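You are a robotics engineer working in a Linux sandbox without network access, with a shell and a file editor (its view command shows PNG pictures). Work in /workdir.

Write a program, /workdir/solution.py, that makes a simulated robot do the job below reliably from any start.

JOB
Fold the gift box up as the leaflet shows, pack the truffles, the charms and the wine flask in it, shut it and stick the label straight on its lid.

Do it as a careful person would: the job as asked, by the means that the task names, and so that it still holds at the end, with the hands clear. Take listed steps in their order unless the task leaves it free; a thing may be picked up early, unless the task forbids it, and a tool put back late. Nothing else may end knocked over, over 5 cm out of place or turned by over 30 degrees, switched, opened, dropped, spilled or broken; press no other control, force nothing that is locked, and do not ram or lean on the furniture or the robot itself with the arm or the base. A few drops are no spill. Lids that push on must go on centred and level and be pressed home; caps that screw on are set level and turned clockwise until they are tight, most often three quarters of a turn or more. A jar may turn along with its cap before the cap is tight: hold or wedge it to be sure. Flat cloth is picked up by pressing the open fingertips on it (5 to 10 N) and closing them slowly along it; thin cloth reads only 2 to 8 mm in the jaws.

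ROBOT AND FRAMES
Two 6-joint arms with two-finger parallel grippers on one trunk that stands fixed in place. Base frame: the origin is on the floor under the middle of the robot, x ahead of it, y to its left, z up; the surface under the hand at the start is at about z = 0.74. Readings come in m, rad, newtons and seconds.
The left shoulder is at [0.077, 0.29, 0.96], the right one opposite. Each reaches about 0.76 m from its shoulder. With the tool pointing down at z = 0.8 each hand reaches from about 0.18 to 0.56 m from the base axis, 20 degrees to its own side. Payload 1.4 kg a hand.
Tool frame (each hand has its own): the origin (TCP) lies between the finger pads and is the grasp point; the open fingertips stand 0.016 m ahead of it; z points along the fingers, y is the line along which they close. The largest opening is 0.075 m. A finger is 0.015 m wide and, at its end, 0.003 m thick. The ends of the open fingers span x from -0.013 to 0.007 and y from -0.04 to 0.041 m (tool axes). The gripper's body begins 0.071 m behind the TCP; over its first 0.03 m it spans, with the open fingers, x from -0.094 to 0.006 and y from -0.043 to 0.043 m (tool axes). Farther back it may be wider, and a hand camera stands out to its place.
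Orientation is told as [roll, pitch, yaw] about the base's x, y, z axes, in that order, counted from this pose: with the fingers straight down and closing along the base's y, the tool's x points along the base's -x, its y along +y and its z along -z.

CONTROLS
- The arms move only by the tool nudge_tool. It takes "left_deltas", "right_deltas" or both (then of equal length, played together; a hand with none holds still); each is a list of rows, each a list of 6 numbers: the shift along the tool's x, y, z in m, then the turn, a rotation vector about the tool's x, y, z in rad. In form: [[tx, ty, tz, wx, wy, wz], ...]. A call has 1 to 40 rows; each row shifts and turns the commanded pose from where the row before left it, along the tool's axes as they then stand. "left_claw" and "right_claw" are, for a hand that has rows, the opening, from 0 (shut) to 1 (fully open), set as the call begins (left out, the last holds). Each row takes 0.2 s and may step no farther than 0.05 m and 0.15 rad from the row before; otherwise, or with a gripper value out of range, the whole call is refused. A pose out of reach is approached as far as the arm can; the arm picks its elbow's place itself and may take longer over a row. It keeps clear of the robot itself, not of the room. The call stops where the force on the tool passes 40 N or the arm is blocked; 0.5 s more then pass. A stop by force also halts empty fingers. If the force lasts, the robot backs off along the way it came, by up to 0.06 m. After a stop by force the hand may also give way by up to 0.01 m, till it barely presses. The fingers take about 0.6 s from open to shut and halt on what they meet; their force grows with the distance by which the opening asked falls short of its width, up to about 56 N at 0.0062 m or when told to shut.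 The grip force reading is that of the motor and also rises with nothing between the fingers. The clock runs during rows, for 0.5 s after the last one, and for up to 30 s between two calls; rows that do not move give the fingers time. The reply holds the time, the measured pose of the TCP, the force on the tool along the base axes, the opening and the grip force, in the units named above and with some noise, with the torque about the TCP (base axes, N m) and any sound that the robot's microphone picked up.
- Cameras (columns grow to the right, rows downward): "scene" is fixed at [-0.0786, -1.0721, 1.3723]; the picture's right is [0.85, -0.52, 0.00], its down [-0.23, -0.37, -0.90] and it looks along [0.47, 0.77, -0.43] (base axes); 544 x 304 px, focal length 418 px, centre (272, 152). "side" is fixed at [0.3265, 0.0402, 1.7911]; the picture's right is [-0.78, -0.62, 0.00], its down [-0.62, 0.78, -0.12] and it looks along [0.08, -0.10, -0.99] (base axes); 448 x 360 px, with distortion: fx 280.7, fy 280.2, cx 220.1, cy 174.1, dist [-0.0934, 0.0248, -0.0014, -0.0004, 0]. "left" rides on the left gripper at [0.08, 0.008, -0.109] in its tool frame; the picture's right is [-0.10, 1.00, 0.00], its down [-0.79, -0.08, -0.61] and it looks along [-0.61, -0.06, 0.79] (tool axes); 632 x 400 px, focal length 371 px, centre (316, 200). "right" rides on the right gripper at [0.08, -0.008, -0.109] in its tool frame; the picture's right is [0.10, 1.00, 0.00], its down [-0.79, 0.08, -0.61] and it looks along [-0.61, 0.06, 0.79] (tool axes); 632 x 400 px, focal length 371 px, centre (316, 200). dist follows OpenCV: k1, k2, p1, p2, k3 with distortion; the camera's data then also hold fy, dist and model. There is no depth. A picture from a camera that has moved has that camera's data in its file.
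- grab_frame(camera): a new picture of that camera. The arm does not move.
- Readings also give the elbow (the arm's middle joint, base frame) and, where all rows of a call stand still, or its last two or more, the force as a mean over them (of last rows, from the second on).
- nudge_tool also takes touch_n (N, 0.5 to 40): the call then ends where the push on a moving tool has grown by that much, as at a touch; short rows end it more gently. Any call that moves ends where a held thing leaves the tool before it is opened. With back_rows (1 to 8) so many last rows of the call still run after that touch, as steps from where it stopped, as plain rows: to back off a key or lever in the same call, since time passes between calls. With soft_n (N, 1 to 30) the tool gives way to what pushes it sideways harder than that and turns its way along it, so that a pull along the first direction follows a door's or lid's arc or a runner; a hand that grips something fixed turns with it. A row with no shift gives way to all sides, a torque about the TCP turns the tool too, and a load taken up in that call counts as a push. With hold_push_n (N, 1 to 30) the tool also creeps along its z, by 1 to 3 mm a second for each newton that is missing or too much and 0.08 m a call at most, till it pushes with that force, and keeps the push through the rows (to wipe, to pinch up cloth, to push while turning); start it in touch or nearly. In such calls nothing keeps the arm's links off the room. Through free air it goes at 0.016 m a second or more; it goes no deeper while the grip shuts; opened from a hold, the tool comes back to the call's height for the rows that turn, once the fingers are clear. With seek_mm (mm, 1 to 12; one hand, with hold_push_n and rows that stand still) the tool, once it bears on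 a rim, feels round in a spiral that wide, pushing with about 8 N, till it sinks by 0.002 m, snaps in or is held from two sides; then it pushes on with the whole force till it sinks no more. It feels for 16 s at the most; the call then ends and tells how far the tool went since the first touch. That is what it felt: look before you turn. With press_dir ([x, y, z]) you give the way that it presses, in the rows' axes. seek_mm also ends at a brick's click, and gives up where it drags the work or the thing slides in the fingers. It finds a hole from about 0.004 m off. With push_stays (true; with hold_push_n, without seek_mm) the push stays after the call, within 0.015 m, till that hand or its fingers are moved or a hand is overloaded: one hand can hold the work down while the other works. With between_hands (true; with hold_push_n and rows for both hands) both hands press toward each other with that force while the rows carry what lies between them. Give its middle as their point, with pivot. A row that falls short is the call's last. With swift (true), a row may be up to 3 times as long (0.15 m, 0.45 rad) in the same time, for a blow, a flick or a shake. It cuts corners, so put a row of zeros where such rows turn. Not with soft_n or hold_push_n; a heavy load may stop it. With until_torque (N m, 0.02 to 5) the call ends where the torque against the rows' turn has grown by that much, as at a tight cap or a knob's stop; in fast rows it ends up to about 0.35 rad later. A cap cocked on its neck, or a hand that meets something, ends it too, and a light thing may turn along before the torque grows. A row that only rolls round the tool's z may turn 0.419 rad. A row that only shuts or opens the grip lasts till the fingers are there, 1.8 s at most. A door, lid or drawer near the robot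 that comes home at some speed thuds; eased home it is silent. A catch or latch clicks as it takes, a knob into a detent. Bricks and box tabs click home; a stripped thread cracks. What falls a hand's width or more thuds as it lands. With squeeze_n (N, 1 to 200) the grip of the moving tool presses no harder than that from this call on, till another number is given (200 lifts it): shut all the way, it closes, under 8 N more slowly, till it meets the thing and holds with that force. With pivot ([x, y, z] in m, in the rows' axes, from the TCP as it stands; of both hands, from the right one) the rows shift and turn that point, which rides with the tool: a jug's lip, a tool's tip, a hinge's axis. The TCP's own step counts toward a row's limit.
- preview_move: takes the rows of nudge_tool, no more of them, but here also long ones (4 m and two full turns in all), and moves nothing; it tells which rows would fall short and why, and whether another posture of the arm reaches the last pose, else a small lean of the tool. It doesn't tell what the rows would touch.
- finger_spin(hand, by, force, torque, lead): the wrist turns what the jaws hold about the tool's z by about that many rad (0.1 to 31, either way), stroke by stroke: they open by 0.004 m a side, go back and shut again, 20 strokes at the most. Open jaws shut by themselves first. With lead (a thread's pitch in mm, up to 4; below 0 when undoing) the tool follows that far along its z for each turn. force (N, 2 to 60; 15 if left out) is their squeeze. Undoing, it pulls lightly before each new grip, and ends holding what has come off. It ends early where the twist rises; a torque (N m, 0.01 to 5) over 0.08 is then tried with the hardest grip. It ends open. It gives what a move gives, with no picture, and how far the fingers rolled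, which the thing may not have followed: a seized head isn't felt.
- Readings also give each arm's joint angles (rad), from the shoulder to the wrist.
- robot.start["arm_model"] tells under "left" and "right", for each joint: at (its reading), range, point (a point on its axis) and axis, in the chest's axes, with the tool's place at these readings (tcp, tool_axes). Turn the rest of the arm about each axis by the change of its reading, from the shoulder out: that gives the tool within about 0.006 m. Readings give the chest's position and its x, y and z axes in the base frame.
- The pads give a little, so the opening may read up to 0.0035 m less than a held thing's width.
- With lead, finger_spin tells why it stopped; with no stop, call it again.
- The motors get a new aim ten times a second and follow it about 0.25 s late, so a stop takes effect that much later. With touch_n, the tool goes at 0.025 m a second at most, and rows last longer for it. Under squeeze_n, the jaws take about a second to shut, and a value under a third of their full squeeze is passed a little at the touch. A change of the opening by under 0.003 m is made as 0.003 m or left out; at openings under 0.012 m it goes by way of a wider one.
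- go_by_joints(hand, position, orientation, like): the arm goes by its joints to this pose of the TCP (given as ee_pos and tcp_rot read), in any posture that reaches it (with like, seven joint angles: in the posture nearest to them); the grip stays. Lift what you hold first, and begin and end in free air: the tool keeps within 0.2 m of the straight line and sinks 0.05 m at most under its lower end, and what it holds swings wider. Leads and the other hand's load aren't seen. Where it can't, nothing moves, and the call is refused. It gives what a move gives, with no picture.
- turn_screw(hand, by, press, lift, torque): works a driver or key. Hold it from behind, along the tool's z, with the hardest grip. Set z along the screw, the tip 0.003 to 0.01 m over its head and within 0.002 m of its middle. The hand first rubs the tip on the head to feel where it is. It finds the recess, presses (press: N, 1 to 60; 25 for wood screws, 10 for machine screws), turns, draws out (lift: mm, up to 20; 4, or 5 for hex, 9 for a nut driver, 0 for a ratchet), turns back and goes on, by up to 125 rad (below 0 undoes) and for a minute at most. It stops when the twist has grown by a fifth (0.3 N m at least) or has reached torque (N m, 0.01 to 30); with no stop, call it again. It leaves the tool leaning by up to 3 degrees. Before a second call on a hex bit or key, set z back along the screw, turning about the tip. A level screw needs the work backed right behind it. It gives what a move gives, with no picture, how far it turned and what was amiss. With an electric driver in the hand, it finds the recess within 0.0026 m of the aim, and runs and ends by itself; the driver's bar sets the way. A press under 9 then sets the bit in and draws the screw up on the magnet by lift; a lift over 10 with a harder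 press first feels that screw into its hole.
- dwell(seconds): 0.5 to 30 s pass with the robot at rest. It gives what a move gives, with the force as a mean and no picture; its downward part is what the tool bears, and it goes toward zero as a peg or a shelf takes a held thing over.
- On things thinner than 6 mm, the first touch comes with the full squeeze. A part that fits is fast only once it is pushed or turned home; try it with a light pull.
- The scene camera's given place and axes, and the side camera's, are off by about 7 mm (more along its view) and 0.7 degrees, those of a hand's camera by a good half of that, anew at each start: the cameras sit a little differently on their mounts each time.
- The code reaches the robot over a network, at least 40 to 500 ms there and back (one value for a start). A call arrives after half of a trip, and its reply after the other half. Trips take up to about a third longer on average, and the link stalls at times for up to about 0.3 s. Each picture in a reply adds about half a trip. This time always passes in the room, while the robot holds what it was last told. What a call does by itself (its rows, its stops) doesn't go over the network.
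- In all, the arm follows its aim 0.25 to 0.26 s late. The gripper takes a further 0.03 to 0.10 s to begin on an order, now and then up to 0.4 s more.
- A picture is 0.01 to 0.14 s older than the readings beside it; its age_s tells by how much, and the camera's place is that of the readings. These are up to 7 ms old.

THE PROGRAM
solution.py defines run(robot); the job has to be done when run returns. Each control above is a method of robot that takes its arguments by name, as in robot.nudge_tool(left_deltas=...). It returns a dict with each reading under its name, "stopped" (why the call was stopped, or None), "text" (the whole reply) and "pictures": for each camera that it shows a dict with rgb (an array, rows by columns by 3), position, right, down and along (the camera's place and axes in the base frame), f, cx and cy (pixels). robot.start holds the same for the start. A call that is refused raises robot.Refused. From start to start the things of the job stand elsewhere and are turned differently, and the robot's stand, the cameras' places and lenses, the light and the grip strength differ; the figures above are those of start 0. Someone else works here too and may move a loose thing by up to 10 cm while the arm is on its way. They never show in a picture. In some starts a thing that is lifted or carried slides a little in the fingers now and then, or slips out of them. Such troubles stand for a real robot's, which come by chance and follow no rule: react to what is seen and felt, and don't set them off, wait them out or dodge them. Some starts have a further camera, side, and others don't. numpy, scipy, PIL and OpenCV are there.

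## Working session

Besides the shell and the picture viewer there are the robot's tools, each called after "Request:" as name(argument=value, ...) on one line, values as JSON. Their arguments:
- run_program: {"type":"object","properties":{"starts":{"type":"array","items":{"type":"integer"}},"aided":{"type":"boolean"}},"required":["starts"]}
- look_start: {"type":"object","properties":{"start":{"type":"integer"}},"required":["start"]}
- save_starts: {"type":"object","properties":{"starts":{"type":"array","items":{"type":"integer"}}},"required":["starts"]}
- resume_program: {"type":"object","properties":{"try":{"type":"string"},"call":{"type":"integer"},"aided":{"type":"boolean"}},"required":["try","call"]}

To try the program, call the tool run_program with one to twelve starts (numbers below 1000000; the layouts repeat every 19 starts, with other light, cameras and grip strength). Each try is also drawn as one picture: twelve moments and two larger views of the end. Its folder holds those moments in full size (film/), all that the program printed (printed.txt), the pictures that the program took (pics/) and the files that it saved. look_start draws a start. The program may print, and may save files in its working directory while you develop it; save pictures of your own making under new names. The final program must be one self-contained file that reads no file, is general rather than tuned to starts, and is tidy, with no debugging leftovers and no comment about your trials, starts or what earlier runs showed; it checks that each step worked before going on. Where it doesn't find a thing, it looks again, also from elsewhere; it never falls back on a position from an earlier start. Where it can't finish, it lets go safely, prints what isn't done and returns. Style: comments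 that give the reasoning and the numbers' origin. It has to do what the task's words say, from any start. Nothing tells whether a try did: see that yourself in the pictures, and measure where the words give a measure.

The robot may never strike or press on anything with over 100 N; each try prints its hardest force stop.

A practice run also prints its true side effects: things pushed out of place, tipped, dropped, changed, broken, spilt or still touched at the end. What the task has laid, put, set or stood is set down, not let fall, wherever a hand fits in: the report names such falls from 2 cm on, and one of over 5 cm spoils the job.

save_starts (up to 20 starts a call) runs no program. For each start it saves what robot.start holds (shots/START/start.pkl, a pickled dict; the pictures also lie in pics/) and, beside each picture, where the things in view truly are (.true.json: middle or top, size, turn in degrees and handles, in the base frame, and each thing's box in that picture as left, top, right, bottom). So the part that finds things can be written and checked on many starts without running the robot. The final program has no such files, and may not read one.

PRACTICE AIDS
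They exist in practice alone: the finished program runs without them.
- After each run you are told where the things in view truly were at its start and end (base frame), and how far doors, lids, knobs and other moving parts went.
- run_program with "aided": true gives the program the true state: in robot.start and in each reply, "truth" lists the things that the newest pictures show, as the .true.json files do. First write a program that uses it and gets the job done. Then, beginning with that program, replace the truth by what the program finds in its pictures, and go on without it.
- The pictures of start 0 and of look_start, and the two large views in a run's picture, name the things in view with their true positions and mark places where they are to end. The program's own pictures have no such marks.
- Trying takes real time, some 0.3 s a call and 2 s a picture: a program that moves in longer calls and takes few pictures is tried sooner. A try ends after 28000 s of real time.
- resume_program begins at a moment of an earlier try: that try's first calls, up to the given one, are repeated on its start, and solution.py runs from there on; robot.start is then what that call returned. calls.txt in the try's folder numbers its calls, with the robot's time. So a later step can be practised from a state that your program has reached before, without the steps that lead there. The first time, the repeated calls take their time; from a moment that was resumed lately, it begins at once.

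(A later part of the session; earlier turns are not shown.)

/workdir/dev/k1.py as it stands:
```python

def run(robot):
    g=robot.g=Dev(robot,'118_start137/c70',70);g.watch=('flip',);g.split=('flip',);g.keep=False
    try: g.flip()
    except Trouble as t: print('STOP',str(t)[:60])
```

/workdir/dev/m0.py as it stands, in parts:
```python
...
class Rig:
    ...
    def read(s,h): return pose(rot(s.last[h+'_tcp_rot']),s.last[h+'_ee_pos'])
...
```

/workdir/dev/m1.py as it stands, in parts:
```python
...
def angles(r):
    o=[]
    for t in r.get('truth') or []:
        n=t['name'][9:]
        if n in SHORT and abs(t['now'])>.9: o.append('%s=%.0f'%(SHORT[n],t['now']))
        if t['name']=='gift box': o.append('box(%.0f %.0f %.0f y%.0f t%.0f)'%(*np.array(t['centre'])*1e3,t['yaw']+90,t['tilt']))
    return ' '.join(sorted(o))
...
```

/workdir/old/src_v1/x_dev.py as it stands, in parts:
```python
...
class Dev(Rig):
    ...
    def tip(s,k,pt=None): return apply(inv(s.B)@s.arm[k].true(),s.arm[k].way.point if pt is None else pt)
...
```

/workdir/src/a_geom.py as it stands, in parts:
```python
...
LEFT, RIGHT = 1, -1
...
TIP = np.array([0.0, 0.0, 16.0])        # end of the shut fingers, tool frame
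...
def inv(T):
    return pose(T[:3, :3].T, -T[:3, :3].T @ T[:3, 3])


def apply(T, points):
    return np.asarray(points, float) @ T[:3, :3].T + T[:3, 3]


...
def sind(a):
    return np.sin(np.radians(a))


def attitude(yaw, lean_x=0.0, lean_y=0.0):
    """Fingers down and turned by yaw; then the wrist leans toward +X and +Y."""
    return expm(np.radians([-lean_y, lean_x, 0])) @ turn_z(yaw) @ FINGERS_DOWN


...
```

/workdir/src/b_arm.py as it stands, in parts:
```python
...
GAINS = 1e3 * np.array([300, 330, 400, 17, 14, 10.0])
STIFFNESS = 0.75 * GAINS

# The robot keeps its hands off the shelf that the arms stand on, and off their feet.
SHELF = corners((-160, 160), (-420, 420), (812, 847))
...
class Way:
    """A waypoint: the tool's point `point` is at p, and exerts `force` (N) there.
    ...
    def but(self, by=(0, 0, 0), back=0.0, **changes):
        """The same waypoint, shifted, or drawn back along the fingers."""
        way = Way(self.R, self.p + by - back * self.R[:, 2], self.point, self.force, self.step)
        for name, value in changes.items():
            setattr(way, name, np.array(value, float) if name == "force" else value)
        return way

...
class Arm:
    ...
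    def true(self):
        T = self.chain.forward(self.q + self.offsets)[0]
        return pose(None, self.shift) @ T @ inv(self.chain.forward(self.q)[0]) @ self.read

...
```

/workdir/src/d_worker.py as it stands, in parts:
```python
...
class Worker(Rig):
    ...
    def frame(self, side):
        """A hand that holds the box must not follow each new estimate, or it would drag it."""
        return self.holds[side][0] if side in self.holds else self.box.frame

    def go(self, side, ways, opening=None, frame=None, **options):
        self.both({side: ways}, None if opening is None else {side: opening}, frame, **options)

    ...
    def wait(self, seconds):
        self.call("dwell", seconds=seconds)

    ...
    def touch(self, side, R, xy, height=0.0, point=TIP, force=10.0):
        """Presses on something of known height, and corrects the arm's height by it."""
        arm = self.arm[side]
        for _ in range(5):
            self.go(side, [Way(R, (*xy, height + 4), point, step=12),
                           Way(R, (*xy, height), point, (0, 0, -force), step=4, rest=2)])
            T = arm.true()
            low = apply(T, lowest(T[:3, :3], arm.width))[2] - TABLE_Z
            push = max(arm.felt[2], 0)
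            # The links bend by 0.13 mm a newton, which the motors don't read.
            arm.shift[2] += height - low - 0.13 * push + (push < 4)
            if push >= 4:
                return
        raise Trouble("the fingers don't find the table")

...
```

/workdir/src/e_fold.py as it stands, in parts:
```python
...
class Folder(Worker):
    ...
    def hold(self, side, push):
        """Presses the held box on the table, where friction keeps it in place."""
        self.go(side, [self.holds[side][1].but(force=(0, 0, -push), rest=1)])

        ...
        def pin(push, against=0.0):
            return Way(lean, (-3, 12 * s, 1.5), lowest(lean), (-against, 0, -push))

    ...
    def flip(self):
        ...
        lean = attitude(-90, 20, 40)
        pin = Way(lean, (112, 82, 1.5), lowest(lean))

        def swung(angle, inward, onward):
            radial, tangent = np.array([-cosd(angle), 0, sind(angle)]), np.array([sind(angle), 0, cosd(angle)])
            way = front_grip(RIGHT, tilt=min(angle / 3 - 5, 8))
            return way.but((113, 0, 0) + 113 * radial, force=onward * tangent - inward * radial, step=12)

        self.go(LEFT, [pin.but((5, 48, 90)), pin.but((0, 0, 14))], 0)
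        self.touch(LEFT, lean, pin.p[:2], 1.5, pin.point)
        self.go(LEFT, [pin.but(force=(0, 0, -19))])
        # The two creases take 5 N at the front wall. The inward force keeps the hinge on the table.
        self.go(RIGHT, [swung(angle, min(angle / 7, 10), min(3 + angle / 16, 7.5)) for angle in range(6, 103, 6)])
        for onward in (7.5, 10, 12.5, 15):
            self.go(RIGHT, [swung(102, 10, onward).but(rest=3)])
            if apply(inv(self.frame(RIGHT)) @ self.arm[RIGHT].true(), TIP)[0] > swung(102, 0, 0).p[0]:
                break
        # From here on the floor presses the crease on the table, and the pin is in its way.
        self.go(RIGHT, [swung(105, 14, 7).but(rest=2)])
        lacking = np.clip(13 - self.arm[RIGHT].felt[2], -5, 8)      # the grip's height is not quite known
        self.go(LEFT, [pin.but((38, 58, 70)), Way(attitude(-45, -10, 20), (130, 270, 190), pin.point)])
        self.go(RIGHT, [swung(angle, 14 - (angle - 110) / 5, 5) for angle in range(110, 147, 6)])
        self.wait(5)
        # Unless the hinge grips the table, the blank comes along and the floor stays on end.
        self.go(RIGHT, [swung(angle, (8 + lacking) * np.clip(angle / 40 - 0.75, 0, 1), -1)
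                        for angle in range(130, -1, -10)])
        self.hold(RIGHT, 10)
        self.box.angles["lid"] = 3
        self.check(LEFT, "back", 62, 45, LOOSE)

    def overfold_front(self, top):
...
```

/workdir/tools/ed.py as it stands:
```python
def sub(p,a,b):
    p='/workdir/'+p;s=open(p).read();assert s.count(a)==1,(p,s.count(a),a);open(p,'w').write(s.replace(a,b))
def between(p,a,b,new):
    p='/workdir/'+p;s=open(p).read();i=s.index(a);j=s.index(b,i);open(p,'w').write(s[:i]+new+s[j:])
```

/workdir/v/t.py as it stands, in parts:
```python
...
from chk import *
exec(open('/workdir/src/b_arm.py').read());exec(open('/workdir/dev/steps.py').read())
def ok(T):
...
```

View /workdir/v/a.png

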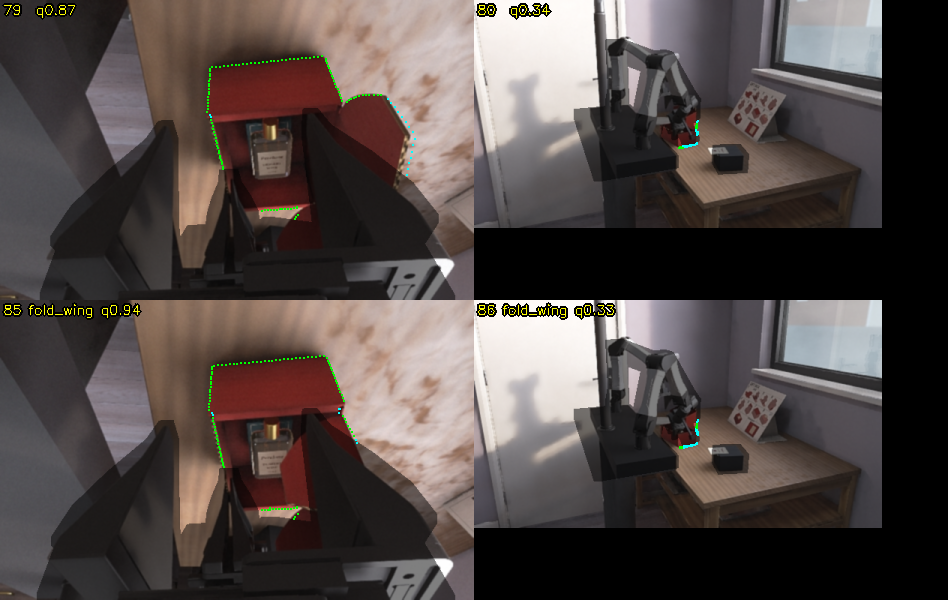

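Request:
resume_program(try="118_start137", call=70, aided=true)

```text
start 137: the program ran to its end; ended at 202 s after 58 calls; force stops 0; side effects: gift box front is still touched; picture: runs/119_start137/film.png
truly, at the start (base frame, m): gift box middle [0.351, -0.128, 0.741], turned -65.0 degrees; truffles middle [0.426, 0.174, 0.753], turned -98.0 degrees; gift box inside top [0.355, -0.126, 0.743], turned -65.0 degrees; charms middle [0.342, 0.186, 0.753], turned -98.0 degrees; wine flask middle [0.51, 0.162, 0.755], turned -8.0 degrees; label middle [0.375, -0.527, 0.815], turned -105.0 degrees; gift box right front ear middle [0.318, -0.271, 0.741], turned to -0.0 degrees (shut 90.0, open 0.0); gift box front wall middle [0.268, -0.167, 0.741], turned to 0.0 degrees (shut 90.0, open 0.0); gift box right outer wall middle [0.406, -0.245, 0.741], turned to -0.0 degrees (shut 90.0, open 0.0); gift box left inner wall middle [0.263, 0.059, 0.741], turned to 0.0 degrees (shut 90.0, open 0.0); gift box right wall top middle [0.422, -0.28, 0.741], turned to 0.0 degrees (shut 90.0, open 0.0); gift box left wall top middle [0.28, 0.024, 0.741], turned to 0.0 degrees (shut 90.0, open 0.0); gift box left outer wall middle [0.296, -0.011, 0.741], turned to -0.0 degrees (shut 90.0, open 0.0); gift box right inner wall middle [0.439, -0.314, 0.741], turned to 0.0 degrees (shut 90.0, open 0.0); gift box right back ear middle [0.482, -0.194, 0.741], turned to 0.0 degrees (shut 90.0, open 0.0); gift box left back ear middle [0.384, 0.015, 0.741], turned to 0.0 degrees (shut 90.0, open 0.0)
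truly, at the end (base frame, m): gift box middle [0.24, -0.143, 0.777], turned -89.0 degrees; truffles middle [0.427, 0.179, 0.753], turned -97.0 degrees; gift box inside top [0.236, -0.143, 0.778], turned -89.0 degrees; charms middle [0.343, 0.189, 0.753], turned -97.0 degrees; wine flask middle [0.511, 0.169, 0.755], turned -7.0 degrees; label middle [0.375, -0.527, 0.815], turned -105.0 degrees; gift box right front ear middle [0.287, -0.257, 0.779], turned to 1.8 degrees (shut 90.0, open 0.0); gift box front wall middle [0.283, -0.142, 0.78], turned to -129.6 degrees (shut 90.0, open 0.0); gift box right lid wing middle [0.272, -0.251, 0.741], turned to 0.1 degrees (shut 90.0, open 0.0); gift box right outer wall middle [0.244, -0.272, 0.778], turned to -1.6 degrees (shut 90.0, open 0.0); gift box lid middle [0.269, -0.142, 0.741], turned to 73.0 degrees (shut 90.0, open 0.0); gift box right back ear middle [0.201, -0.259, 0.775], turned to -12.6 degrees (shut 90.0, open 0.0); gift box back wall middle [0.204, -0.144, 0.775], turned to 141.9 degrees (shut 90.0, open 0.0); gift box right wall top middle [0.246, -0.311, 0.779], turned to 0.0 degrees (shut 90.0, open 0.0); gift box tuck flap middle [0.356, -0.14, 0.742], turned to 0.9 degrees (shut 90.0, open 0.0); gift box right inner wall middle [0.247, -0.349, 0.779], turned to -0.0 degrees (shut 90.0, open 0.0)
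truly, parts that move: gift box right front ear turns from 90 (shut) to 0 (open) degrees: -0 at the start, -0 to 3.2 on the way, 1.8 at the end; gift box front wall turns from 90 (shut) to 0 (open) degrees: 0 at the start, -134.2 to 87.7 on the way, -129.6 at the end; gift box right outer wall turns from 90 (shut) to 0 (open) degrees: -0 at the start, -4.2 to 0.6 on the way, -1.6 at the end; gift box left inner wall turns from 90 (shut) to 0 (open) degrees: 0 at the start, 0 to 0 on the way, -0 at the end; gift box right wall top turns from 90 (shut) to 0 (open) degrees: 0 at the start, 0 to 0.1 on the way, 0 at the end; gift box left wall top turns from 90 (shut) to 0 (open) degrees: 0 at the start, 0 to 0 on the way, -0 at the end; gift box left outer wall turns from 90 (shut) to 0 (open) degrees: -0 at the start, -0.4 to 2.4 on the way, -0.4 at the end; gift box right inner wall turns from 90 (shut) to 0 (open) degrees: 0 at the start, 0 to 0 on the way, -0 at the end
STOP the box isn't seen
```

```bash
cd /workdir; grep -a " R \[" runs/119_start137/dbg.txt | sed 's/^ *//' | awk 'NR>=14' | cut -c1-100
```

```text
c89 R [ 50 -62 147]>[ 56 -61 147] F[-7 -5 12] w2 | B=76 F=21 lo=2 box(379 -142 y5 t76)
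c90 R [ 61 -62 148]>[ 65 -62 148] F[-8 -2 18] w2 | B=80 F=17 lo=2 box(383 -142 y5 t80)
c91 R [ 73 -62 147]>[ 76 -61 149] F[-5 -1 21] w2 | B=86 F=11 lo=2 box(389 -141 y5 t86)
c92 R [ 85 -62 145]>[112 -58 145] F[ 0  0 11] w2 | B=107 F=-17 box(411 -139 y5 t108)
c93 R [ 85 -62 145]>[120 -58 143] F[0 0 9] w2 | B=112 F=-23 box(415 -139 y5 t112)
c94 R [ 91 -62 144]>[124 -58 140] F[ 1  2 10] w2 | B=116 F=-27 box(418 -138 y5 t116)
c97 R [100 -62 141]>[125 -60 136] F[ 5  2 11] w2 | B=120 F=-29 box(418 -140 y2 t120)
c98 R [111 -62 136]>[121 -60 129] F[-1  1  6] w2 | B=126 F=-32 box(407 -141 y1 t127)
c99 R [121 -62 130]>[124 -61 124] F[0 0 5] w2 | B=131 F=-35 box(405 -141 y0 t131)
c100 R [131 -62 124]>[129 -61 118] F[0 0 6] w2 | B=135 F=-38 box(407 -141 y0 t135)
c101 R [140 -62 116]>[134 -61 114] F[ 1  0 11] w2 | B=137 F=-39 ro=-3 box(409 -141 y0 t138)
c102 R [148 -62 107]>[137 -60 111] F[ 1 -2 17] w2 | B=139 F=-40 ro=-4 box(410 -141 y0 t140)
c103 R [155 -62  98]>[148 -60 104] F[ 3  0 20] w2 | B=140 F=-52 L=11 ro=-4 box(418 -141 y0 t151)
c105 R [134 -62 121]>[ 93 -61 121] F[-3  0  1] w2 | B=134 F=-26 box(367 -142 y-1 t134)
c106 R [118 -62 133]>[ 85 -62 130] F[4 2 2] w2 | B=128 F=-22 box(362 -143 y-1 t128)
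c107 R [100 -62 141]>[ 76 -63 136] F[3 0 1] w2 | B=123 F=-19 box(358 -145 y0 t123)
c108 R [ 81 -62 146]>[ 68 -63 140] F[3 1 0] w2 | B=119 F=-18 box(355 -146 y0 t119)
c109 R [ 61 -62 148]>[ 62 -63 142] F[4 0 4] w2 | B=117 F=-19 box(353 -146 y0 t117)
c110 R [ 42 -62 146]>[ 57 -63 141] F[ 4 -2  5] w2 | B=116 F=-22 box(353 -146 y0 t116)
c111 R [ 23 -62 141]>[ 55 -61 138] F[4 0 6] w2 | B=118 F=-29 box(351 -144 y1 t119)
c112 R [  5 -62 133]>[ 37 -61 131] F[ 5 -1  3] w2 | B=125 F=-36 box(327 -144 y2 t125)
c113 R [-11 -62 121]>[ 14 -61 120] F[4 0 4] w2 | B=134 F=-43 box(296 -145 y1 t134)
c114 R [-25 -62 107]>[  8 -59 112] F[ 4 -5 18] w2 | B=138 F=-51 ro=-4 box(290 -144 y1 t140)
c115 R [-38 -62  91]>[  9 -59 101] F[ 5 -6 22] w2 | B=140 F=-68 L=9 rfe=3 ro=-4 box(296 -144 y1 t149
c116 R [-49 -62  74]>[  7 -54  88] F[ 4  1 14] w2 | B=141 F=-94 L=29 rbe=-5 box(287 -141 y4 t170)
c117 R [-56 -62  55]>[-42 -58  58] F[4 0 5] w2 | B=142 F=-117 L=60 rbe=-11 box(232 -143 y2 t158)
c118 R [-60 -62  35]>[-43 -57  41] F[ 2 -4 16] w2 | B=142 F=-134 L=72 rbe=-13 box(239 -143 y2 t145)
c119 R [-56 -62  35]>[-45 -59  37] F[ 0 -4 23] w2 | B=142 F=-129 L=72 rbe=-13 box(239 -143 y1 t145)
```

```bash
cd /workdir; PYTHONPATH=tools python3 - <<'E'
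from ed import *
between('src/e_fold.py','''        # The two creases take 5 N at the front wall.''','''        self.hold(RIGHT, 10)
        self.box.angles["lid"] = 3''','''        # The two creases take 5 N at the front wall. The inward force keeps the hinge on the table.
        upward = [swung(angle, min(angle / 7, 10), min(3 + angle / 16, 7.5)) for angle in range(6, 103, 6)]
        self.go(RIGHT, upward[:-2])
        higher = tip()[2] + FLEX * self.arm[RIGHT].felt[2] - upward[-3].p[2]     # than reckoned, with the floor on end
        self.go(RIGHT, upward[-2:])
        for onward in (7.5, 10, 12.5, 15):
            self.go(RIGHT, [swung(102, 10, onward).but(rest=3)])
            if tip()[0] > upward[-1].p[0]:
                break
        # From here on the floor presses the crease on the table, and the pin is in its way.
        self.go(RIGHT, [swung(105, 14, 7)])
        self.go(LEFT, [pin.but((38, 58, 70)), Way(attitude(-45, -10, 20), (130, 270, 190), pin.point)])
        self.go(RIGHT, [swung(angle, 14 - (angle - 110) / 5, 5) for angle in range(110, 147, 6)])
        self.wait(5)
        # Only the table's friction holds the hinge on the way back, so the hand bears lightly on
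        # the floor. It runs ahead, lest it come down on a floor that still stands on end.
        self.go(RIGHT, [swung(angle, 0, 0).but((-np.interp(angle, (0, 40, 70, 100), (0, 20, 20, 0)), 0, higher * sind(angle)),
                                               force=(0, 0, -5 * (angle > 40))) for angle in range(130, -1, -10)])
''')
sub('src/e_fold.py','''        self.go(LEFT, [pin.but((5, 48, 90)), pin.but((0, 0, 14))], 0)''','''        def tip():
            return apply(inv(self.frame(RIGHT)) @ self.arm[RIGHT].true(), TIP)

        self.go(LEFT, [pin.but((5, 48, 90)), pin.but((0, 0, 14))], 0)''')
sub('src/b_arm.py','STIFFNESS = 0.75 * GAINS\n','STIFFNESS = 0.75 * GAINS\nFLEX = 0.13         # mm a newton by which the links bend, unknown to the motors\n')
sub('src/d_worker.py','''            # The links bend by 0.13 mm a newton, which the motors don't read.
            arm.shift[2] += height - low - 0.13 * push + (push < 4)''','''            arm.shift[2] += height - low - FLEX * push + (push < 4)''')
E
tools/mk.sh dev/k1.py; sed -n '/    def edges/,/^def make_goods/p' src/c_vision.py | head -120
```

```text
    def edges(self, view, reach):
        """For each point of the silhouette, how far out the colour ends, within `reach` px."""
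        names, points, uv, normal = self.silhouette(view)
        steps = np.arange(-reach - 2, reach + 2.1)
        profile = sample(view.test(self.colour), uv[:, None] + steps[:, None] * normal[:, None])
        drop = np.nan_to_num(profile[:, :-2] - profile[:, 2:])
        k = 1 + (drop[:, 1:-1] * (1 - 0.5 * np.abs(steps[2:-2]) / reach)).argmax(1)
        before, peak, after = (drop[np.arange(len(k)), k + i] for i in (-1, 0, 1))
        fraction = np.clip(0.5 * (before - after) / np.minimum(before - 2 * peak + after, -1e-6), -1, 1)
        found = peak > 0.15
        return names, points, normal, steps[1:-1][k] + fraction, found

    def fit(self, views, doubt, creases=None, reaches=(24, 16, 10, 6, 4, 3, 3)):
        """Moves the thing, its creases and the cameras till the silhouettes lie on the edges.

        `doubt` is that of its place and turn, `creases` = {name: doubt}. Gives the share
        of the silhouette that then lies on an edge.
        """
        creases = creases or {}
        sigma = np.array([doubt[0], doubt[0], doubt[1], *creases.values()]
                         + [d for view in views for d in view.doubt for _ in range(3)], float)
        moved = np.zeros(len(sigma))
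        for reach in reaches:
            rows, errors, scales = [], [], []
            for k, view in enumerate(views):
                names, points, normal, error, found = self.edges(view, reach)
                J, depth = self._slopes(view, names, points, normal, creases)
                row = np.zeros((len(J), len(sigma)))
                first = 3 + len(creases)
                row[:, :first], row[:, first + 6 * k:first + 6 * k + 6] = J[:, :first], J[:, first:]
                rows.append(row[found])
                errors.append(error[found])
                # Half a pixel from the picture and 0.7 mm from the outline's measures.
                scales.append(np.hypot(0.5, 0.7 * view.f[0] / depth[found]))
            J, error, scale = np.vstack(rows), np.concatenate(errors), np.concatenate(scales)
            step = np.zeros(len(sigma))
            for _ in range(4):
                # Neighbouring points err alike, so five of them count as one.
                slack = np.maximum(reach / 3, scale)
                weight = 0.2 / slack ** 2 / (1 + ((error - J @ step) / slack) ** 2)
                H = J.T @ (J * weight[:, None]) + np.diag(sigma ** -2.0)
                step = np.linalg.solve(H, J.T @ (weight * error) - moved / sigma ** 2)
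            moved += step
            self.frame = pose(None, (*step[:2], 0)) @ self.frame @ pose(turn_z(step[2]))
            for name, turn in zip(creases, step[3:]):
                self.angles[name] = self.angles.get(name, 0.0) + turn
            for view, change in zip(views, step[3 + len(creases):].reshape(-1, 6)):
                view.T = pose(None, change[:3]) @ about(view.pivot, change[3:]) @ view.T
                view.pivot = view.pivot + change[:3]
        self.covariance = np.linalg.inv(H)
        on_edge = np.concatenate([self.edges(view, 3)[4] for view in views])
        return on_edge.mean() if len(on_edge) >= 12 else 0.0

    def _slopes(self, view, names, points, normal, creases):
        """Pixels by which each point moves outward per mm or degree of each unknown."""
        local = apply(inv(view.T), points)
        slope = normal * view.f / local[:, 2:]
        slope = np.c_[slope, -(slope * local[:, :2]).sum(1) / local[:, 2]] @ view.T[:3, :3].T

        def turning(centre):
            return np.radians(np.cross(points - centre, slope))

        columns = [slope[:, :2], turning(self.frame[:3, 3]) @ self.frame[:3, 2]]
        poses = panel_poses(self.angles, self.panels)
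        for crease in creases:
            parent, point, axis, _ = self.panels[crease]
            T = self.frame @ poses[parent]
            rides = np.array([self.hangs_on(name, crease) for name in self.panels])[names]
            columns.append(rides * (turning(apply(T, (*point, 1))) @ (T[:3, :2] @ axis)))
        return np.column_stack(columns + [-slope, -turning(view.pivot)]), local[:, 2]

    def search(self, views, span, turn, step=10.0, turn_step=6.0, strict=0.0):
        """Tries poses all round the present one, and keeps that which stands out best.

        Gives by how much its colour test exceeds that just outside its silhouette, less
        `strict` times the scatter out there, which tells against the corner of a larger thing.
        """
        poses = panel_poses(self.angles, self.panels)
        top = (0, 0, self.heights[1])
        inside = np.vstack([apply(poses[name], grid + top) for name, grid in self.inside.items()])
        ring = np.vstack([apply(poses[name], rim[::4, 0] + 1.2 * step * rim[::4, 2] + (0, 0, z))
                          for name, rim in self.rim.items() for z in self.heights])
        probes = []
        for view in views:
            wide = copy.copy(view)      # takes in what may come into view at other poses
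            wide.f = view.f / 2
            free = sample(self.cover(wide), wide.project(apply(self.frame, ring)), 0, 1) == 0
            probes.append((view, inside, ring[free]))
        shifts = corners(*[np.arange(-span, span + 1, step)] * 2, [0])[:, None]
        best, start = -np.inf, self.frame
        for yaw in np.arange(-turn, turn + 1, turn_step):
            frame, score = start @ pose(turn_z(yaw)), 0
            for view, *groups in probes:
                means, seen = [], 1.0
                for points in groups:
                    values = sample(view.test(self.colour), view.project(apply(frame, points) + shifts), 0)
                    count = np.isfinite(values).sum(1)
                    means.append(np.nansum(values, 1) / np.maximum(count, 1))
                    seen = np.minimum(seen, count / max(len(points), 1))
                scatter = np.sqrt(np.nansum((values - means[1][:, None]) ** 2, 1) / np.maximum(count, 1))
                score = score + (means[0] - means[1] - strict * scatter) * np.sqrt(seen) / len(views)
            if score.max() > best:
                best, self.frame = score.max(), pose(None, shifts[score.argmax(), 0]) @ frame
        return best

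    def mismatch(self, views):
        """The area, in cm2, that is coloured in the pictures or in the model but not in both."""
        total = 0.0
        for view in views:
            colour, cover = view.test(self.colour), self.cover(view) > 0
            wrong = (cover & (colour < 0.5)) | (~cover & (colour > 0.5))
            depth = np.linalg.norm(self.frame[:3, 3] - view.T[:3, 3])
            total += wrong.sum() * (depth / view.f[0] / 10) ** 2
        return total

    def cut_edge(self, view, name):
        """The length, in cm, over which a panel's brown cut edge shows as a line across the colour."""
        T = self.frame @ panel_poses(self.angles, self.panels)[name]
        points, along, _ = self.rim[name].transpose(1, 0, 2)
        points = points + (0, 0, np.mean(self.heights))
```

Request:
resume_program(try="118_start137", call=70, aided=true)

```text
start 137: the program ran to its end; ended at 196 s after 52 calls; force stops 0; side effects: gift box front is still touched; picture: runs/120_start137/film.png
truly, at the start (base frame, m): gift box middle [0.351, -0.128, 0.741], turned -65.0 degrees; truffles middle [0.426, 0.174, 0.753], turned -98.0 degrees; gift box inside top [0.355, -0.126, 0.743], turned -65.0 degrees; charms middle [0.342, 0.186, 0.753], turned -98.0 degrees; wine flask middle [0.51, 0.162, 0.755], turned -8.0 degrees; label middle [0.375, -0.527, 0.815], turned -105.0 degrees; gift box right front ear middle [0.318, -0.271, 0.741], turned to -0.0 degrees (shut 90.0, open 0.0); gift box front wall middle [0.268, -0.167, 0.741], turned to 0.0 degrees (shut 90.0, open 0.0); gift box right outer wall middle [0.406, -0.245, 0.741], turned to -0.0 degrees (shut 90.0, open 0.0); gift box left inner wall middle [0.263, 0.059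, 0.741], turned to 0.0 degrees (shut 90.0, open 0.0); gift box right wall top middle [0.422, -0.28, 0.741], turned to 0.0 degrees (shut 90.0, open 0.0); gift box left wall top middle [0.28, 0.024, 0.741], turned to 0.0 degrees (shut 90.0, open 0.0); gift box left outer wall middle [0.296, -0.011, 0.741], turned to -0.0 degrees (shut 90.0, open 0.0); gift box right inner wall middle [0.439, -0.314, 0.741], turned to 0.0 degrees (shut 90.0, open 0.0); gift box right back ear middle [0.482, -0.194, 0.741], turned to 0.0 degrees (shut 90.0, open 0.0); gift box left back ear middle [0.384, 0.015, 0.741], turned to 0.0 degrees (shut 90.0, open 0.0)
truly, at the end (base frame, m): gift box middle [0.323, -0.142, 0.741], turned -89.0 degrees; truffles middle [0.427, 0.179, 0.753], turned -97.0 degrees; gift box inside top [0.327, -0.142, 0.743], turned -89.0 degrees; charms middle [0.343, 0.189, 0.753], turned -97.0 degrees; wine flask middle [0.511, 0.169, 0.755], turned -7.0 degrees; label middle [0.375, -0.527, 0.815], turned -105.0 degrees; gift box right front ear middle [0.269, -0.258, 0.776], turned to 1.5 degrees (shut 90.0, open 0.0); gift box front wall middle [0.266, -0.143, 0.777], turned to 89.4 degrees (shut 90.0, open 0.0); gift box right outer wall middle [0.325, -0.271, 0.742], turned to 0.3 degrees (shut 90.0, open 0.0); gift box right wall top middle [0.326, -0.31, 0.742], turned to 0.0 degrees (shut 90.0, open 0.0); gift box left front ear middle [0.264, -0.028, 0.776], turned to 0.4 degrees (shut 90.0, open 0.0); gift box right back ear middle [0.395, -0.256, 0.773], turned to 0.1 degrees (shut 90.0, open 0.0); gift box left lid wing middle [0.423, -0.032, 0.859], turned to 1.3 degrees (shut 90.0, open 0.0); gift box back wall middle [0.393, -0.141, 0.774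], turned to 67.0 degrees (shut 90.0, open 0.0); gift box left wall top middle [0.32, 0.026, 0.742], turned to -0.0 degrees (shut 90.0, open 0.0); gift box right inner wall middle [0.327, -0.348, 0.742], turned to -0.0 degrees (shut 90.0, open 0.0)
truly, parts that move: gift box right front ear turns from 90 (shut) to 0 (open) degrees: -0 at the start, -0 to 1.5 on the way, 1.5 at the end; gift box front wall turns from 90 (shut) to 0 (open) degrees: 0 at the start, -61.3 to 89.4 on the way, 89.4 at the end; gift box right outer wall turns from 90 (shut) to 0 (open) degrees: -0 at the start, -3.9 to 0.6 on the way, 0.3 at the end; gift box left inner wall turns from 90 (shut) to 0 (open) degrees: 0 at the start, 0 to 0 on the way, -0 at the end; gift box right wall top turns from 90 (shut) to 0 (open) degrees: 0 at the start, 0 to 0 on the way, 0 at the end; gift box left wall top turns from 90 (shut) to 0 (open) degrees: 0 at the start, 0 to 0 on the way, -0 at the end; gift box left outer wall turns from 90 (shut) to 0 (open) degrees: -0 at the start, -1 to 2.4 on the way, -1 at the end; gift box right inner wall turns from 90 (shut) to 0 (open) degrees: 0 at the start, 0 to 0 on the way, -0 at the end
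```

```bash
cd /workdir; grep -a " R \[" runs/120_start137/dbg.txt | sed 's/^ *//' | awk 'NR==15||NR>=26' | cut -c1-100
```

```text
c90 R [ 61 -62 148]>[ 66 -61 148] F[-6 -4 18] w2 | B=80 F=16 lo=2 box(384 -142 y5 t81)
c103 R [155 -62  98]>[147 -60 105] F[ 3 -2 21] w2 | B=140 F=-51 L=10 ro=-4 box(417 -140 y0 t150)
c105 R [134 -62 124]>[133 -59 120] F[4 0 2] w2 | B=135 F=-39 L=4 box(407 -141 y0 t137)
c106 R [118 -62 135]>[117 -60 132] F[3 1 1] w2 | B=126 F=-28 L=4 box(399 -141 y1 t126)
c107 R [100 -62 144]>[102 -59 140] F[2 0 1] w2 | B=117 F=-20 L=4 box(392 -142 y1 t117)
c108 R [ 81 -62 149]>[ 85 -60 147] F[4 0 3] w2 | B=109 F=-12 L~4 box(384 -142 y1 t109)
c109 R [ 55 -62 151]>[ 64 -60 150] F[ 2 -2  8] w2 | B=99 F=-4 L~4 box(374 -142 y1 t99)
c110 R [ 28 -62 149]>[ 28 -59 149] F[ 1 -1 10] w2 | B=80 F=18 L~4 box(354 -142 y1 t80)
c111 R [  3 -62 144]>[  2 -60 142] F[2 0 3] w2 | B=67 F=32 L~4 box(341 -142 y1 t66)
c112 R [-15 -62 135]>[-14 -60 134] F[ 2 -1  3] w2 | B=67 F=39 L~4 box(333 -143 y1 t58)
c113 R [-31 -62 124]>[-30 -60 122] F[3 0 2] w2 | B=67 F=49 L~4 box(325 -143 y1 t48)
c114 R [-45 -62 109]>[-43 -58 110] F[ 2 -2  2] w2 | B=67 F=58 L~4 box(318 -142 y1 t39)
c115 R [-53 -62  93]>[-55 -59  94] F[ 0 -1  2] w2 | B=67 F=66 L=4 box(312 -142 y1 t29)
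c116 R [-59 -62  75]>[-59 -59  76] F[2 0 1] w2 | B=66 F=72 L=4 box(314 -142 y1 t19)
c117 R [-61 -62  55]>[-61 -59  56] F[ 0 -1  2] w2 | B=67 F=79 L=3 box(317 -143 y1 t9)
c118 R [-60 -62  35]>[-59 -58  38] F[-3 -3 24] w2 | B=67 F=84 L=3 box(323 -142 y1 t0)
c119 R [-56 -62  35]>[-58 -60  36] F[-2 -2 24] w2 | B=67 F=89 L=3 box(323 -142 y1 t0)
```

```bash
cd /workdir && ls && wc -l src/*.py
```

```text
__pycache__
dev
old
pics
runs
shots
solution.py
src
start0
tools
v
   195 src/a_geom.py
   252 src/b_arm.py
   394 src/c_vision.py
   316 src/d_worker.py
   513 src/e_fold.py
   422 src/f_pack.py
    12 src/g_run.py
   128 src/x_dev.py
  2232 total
```

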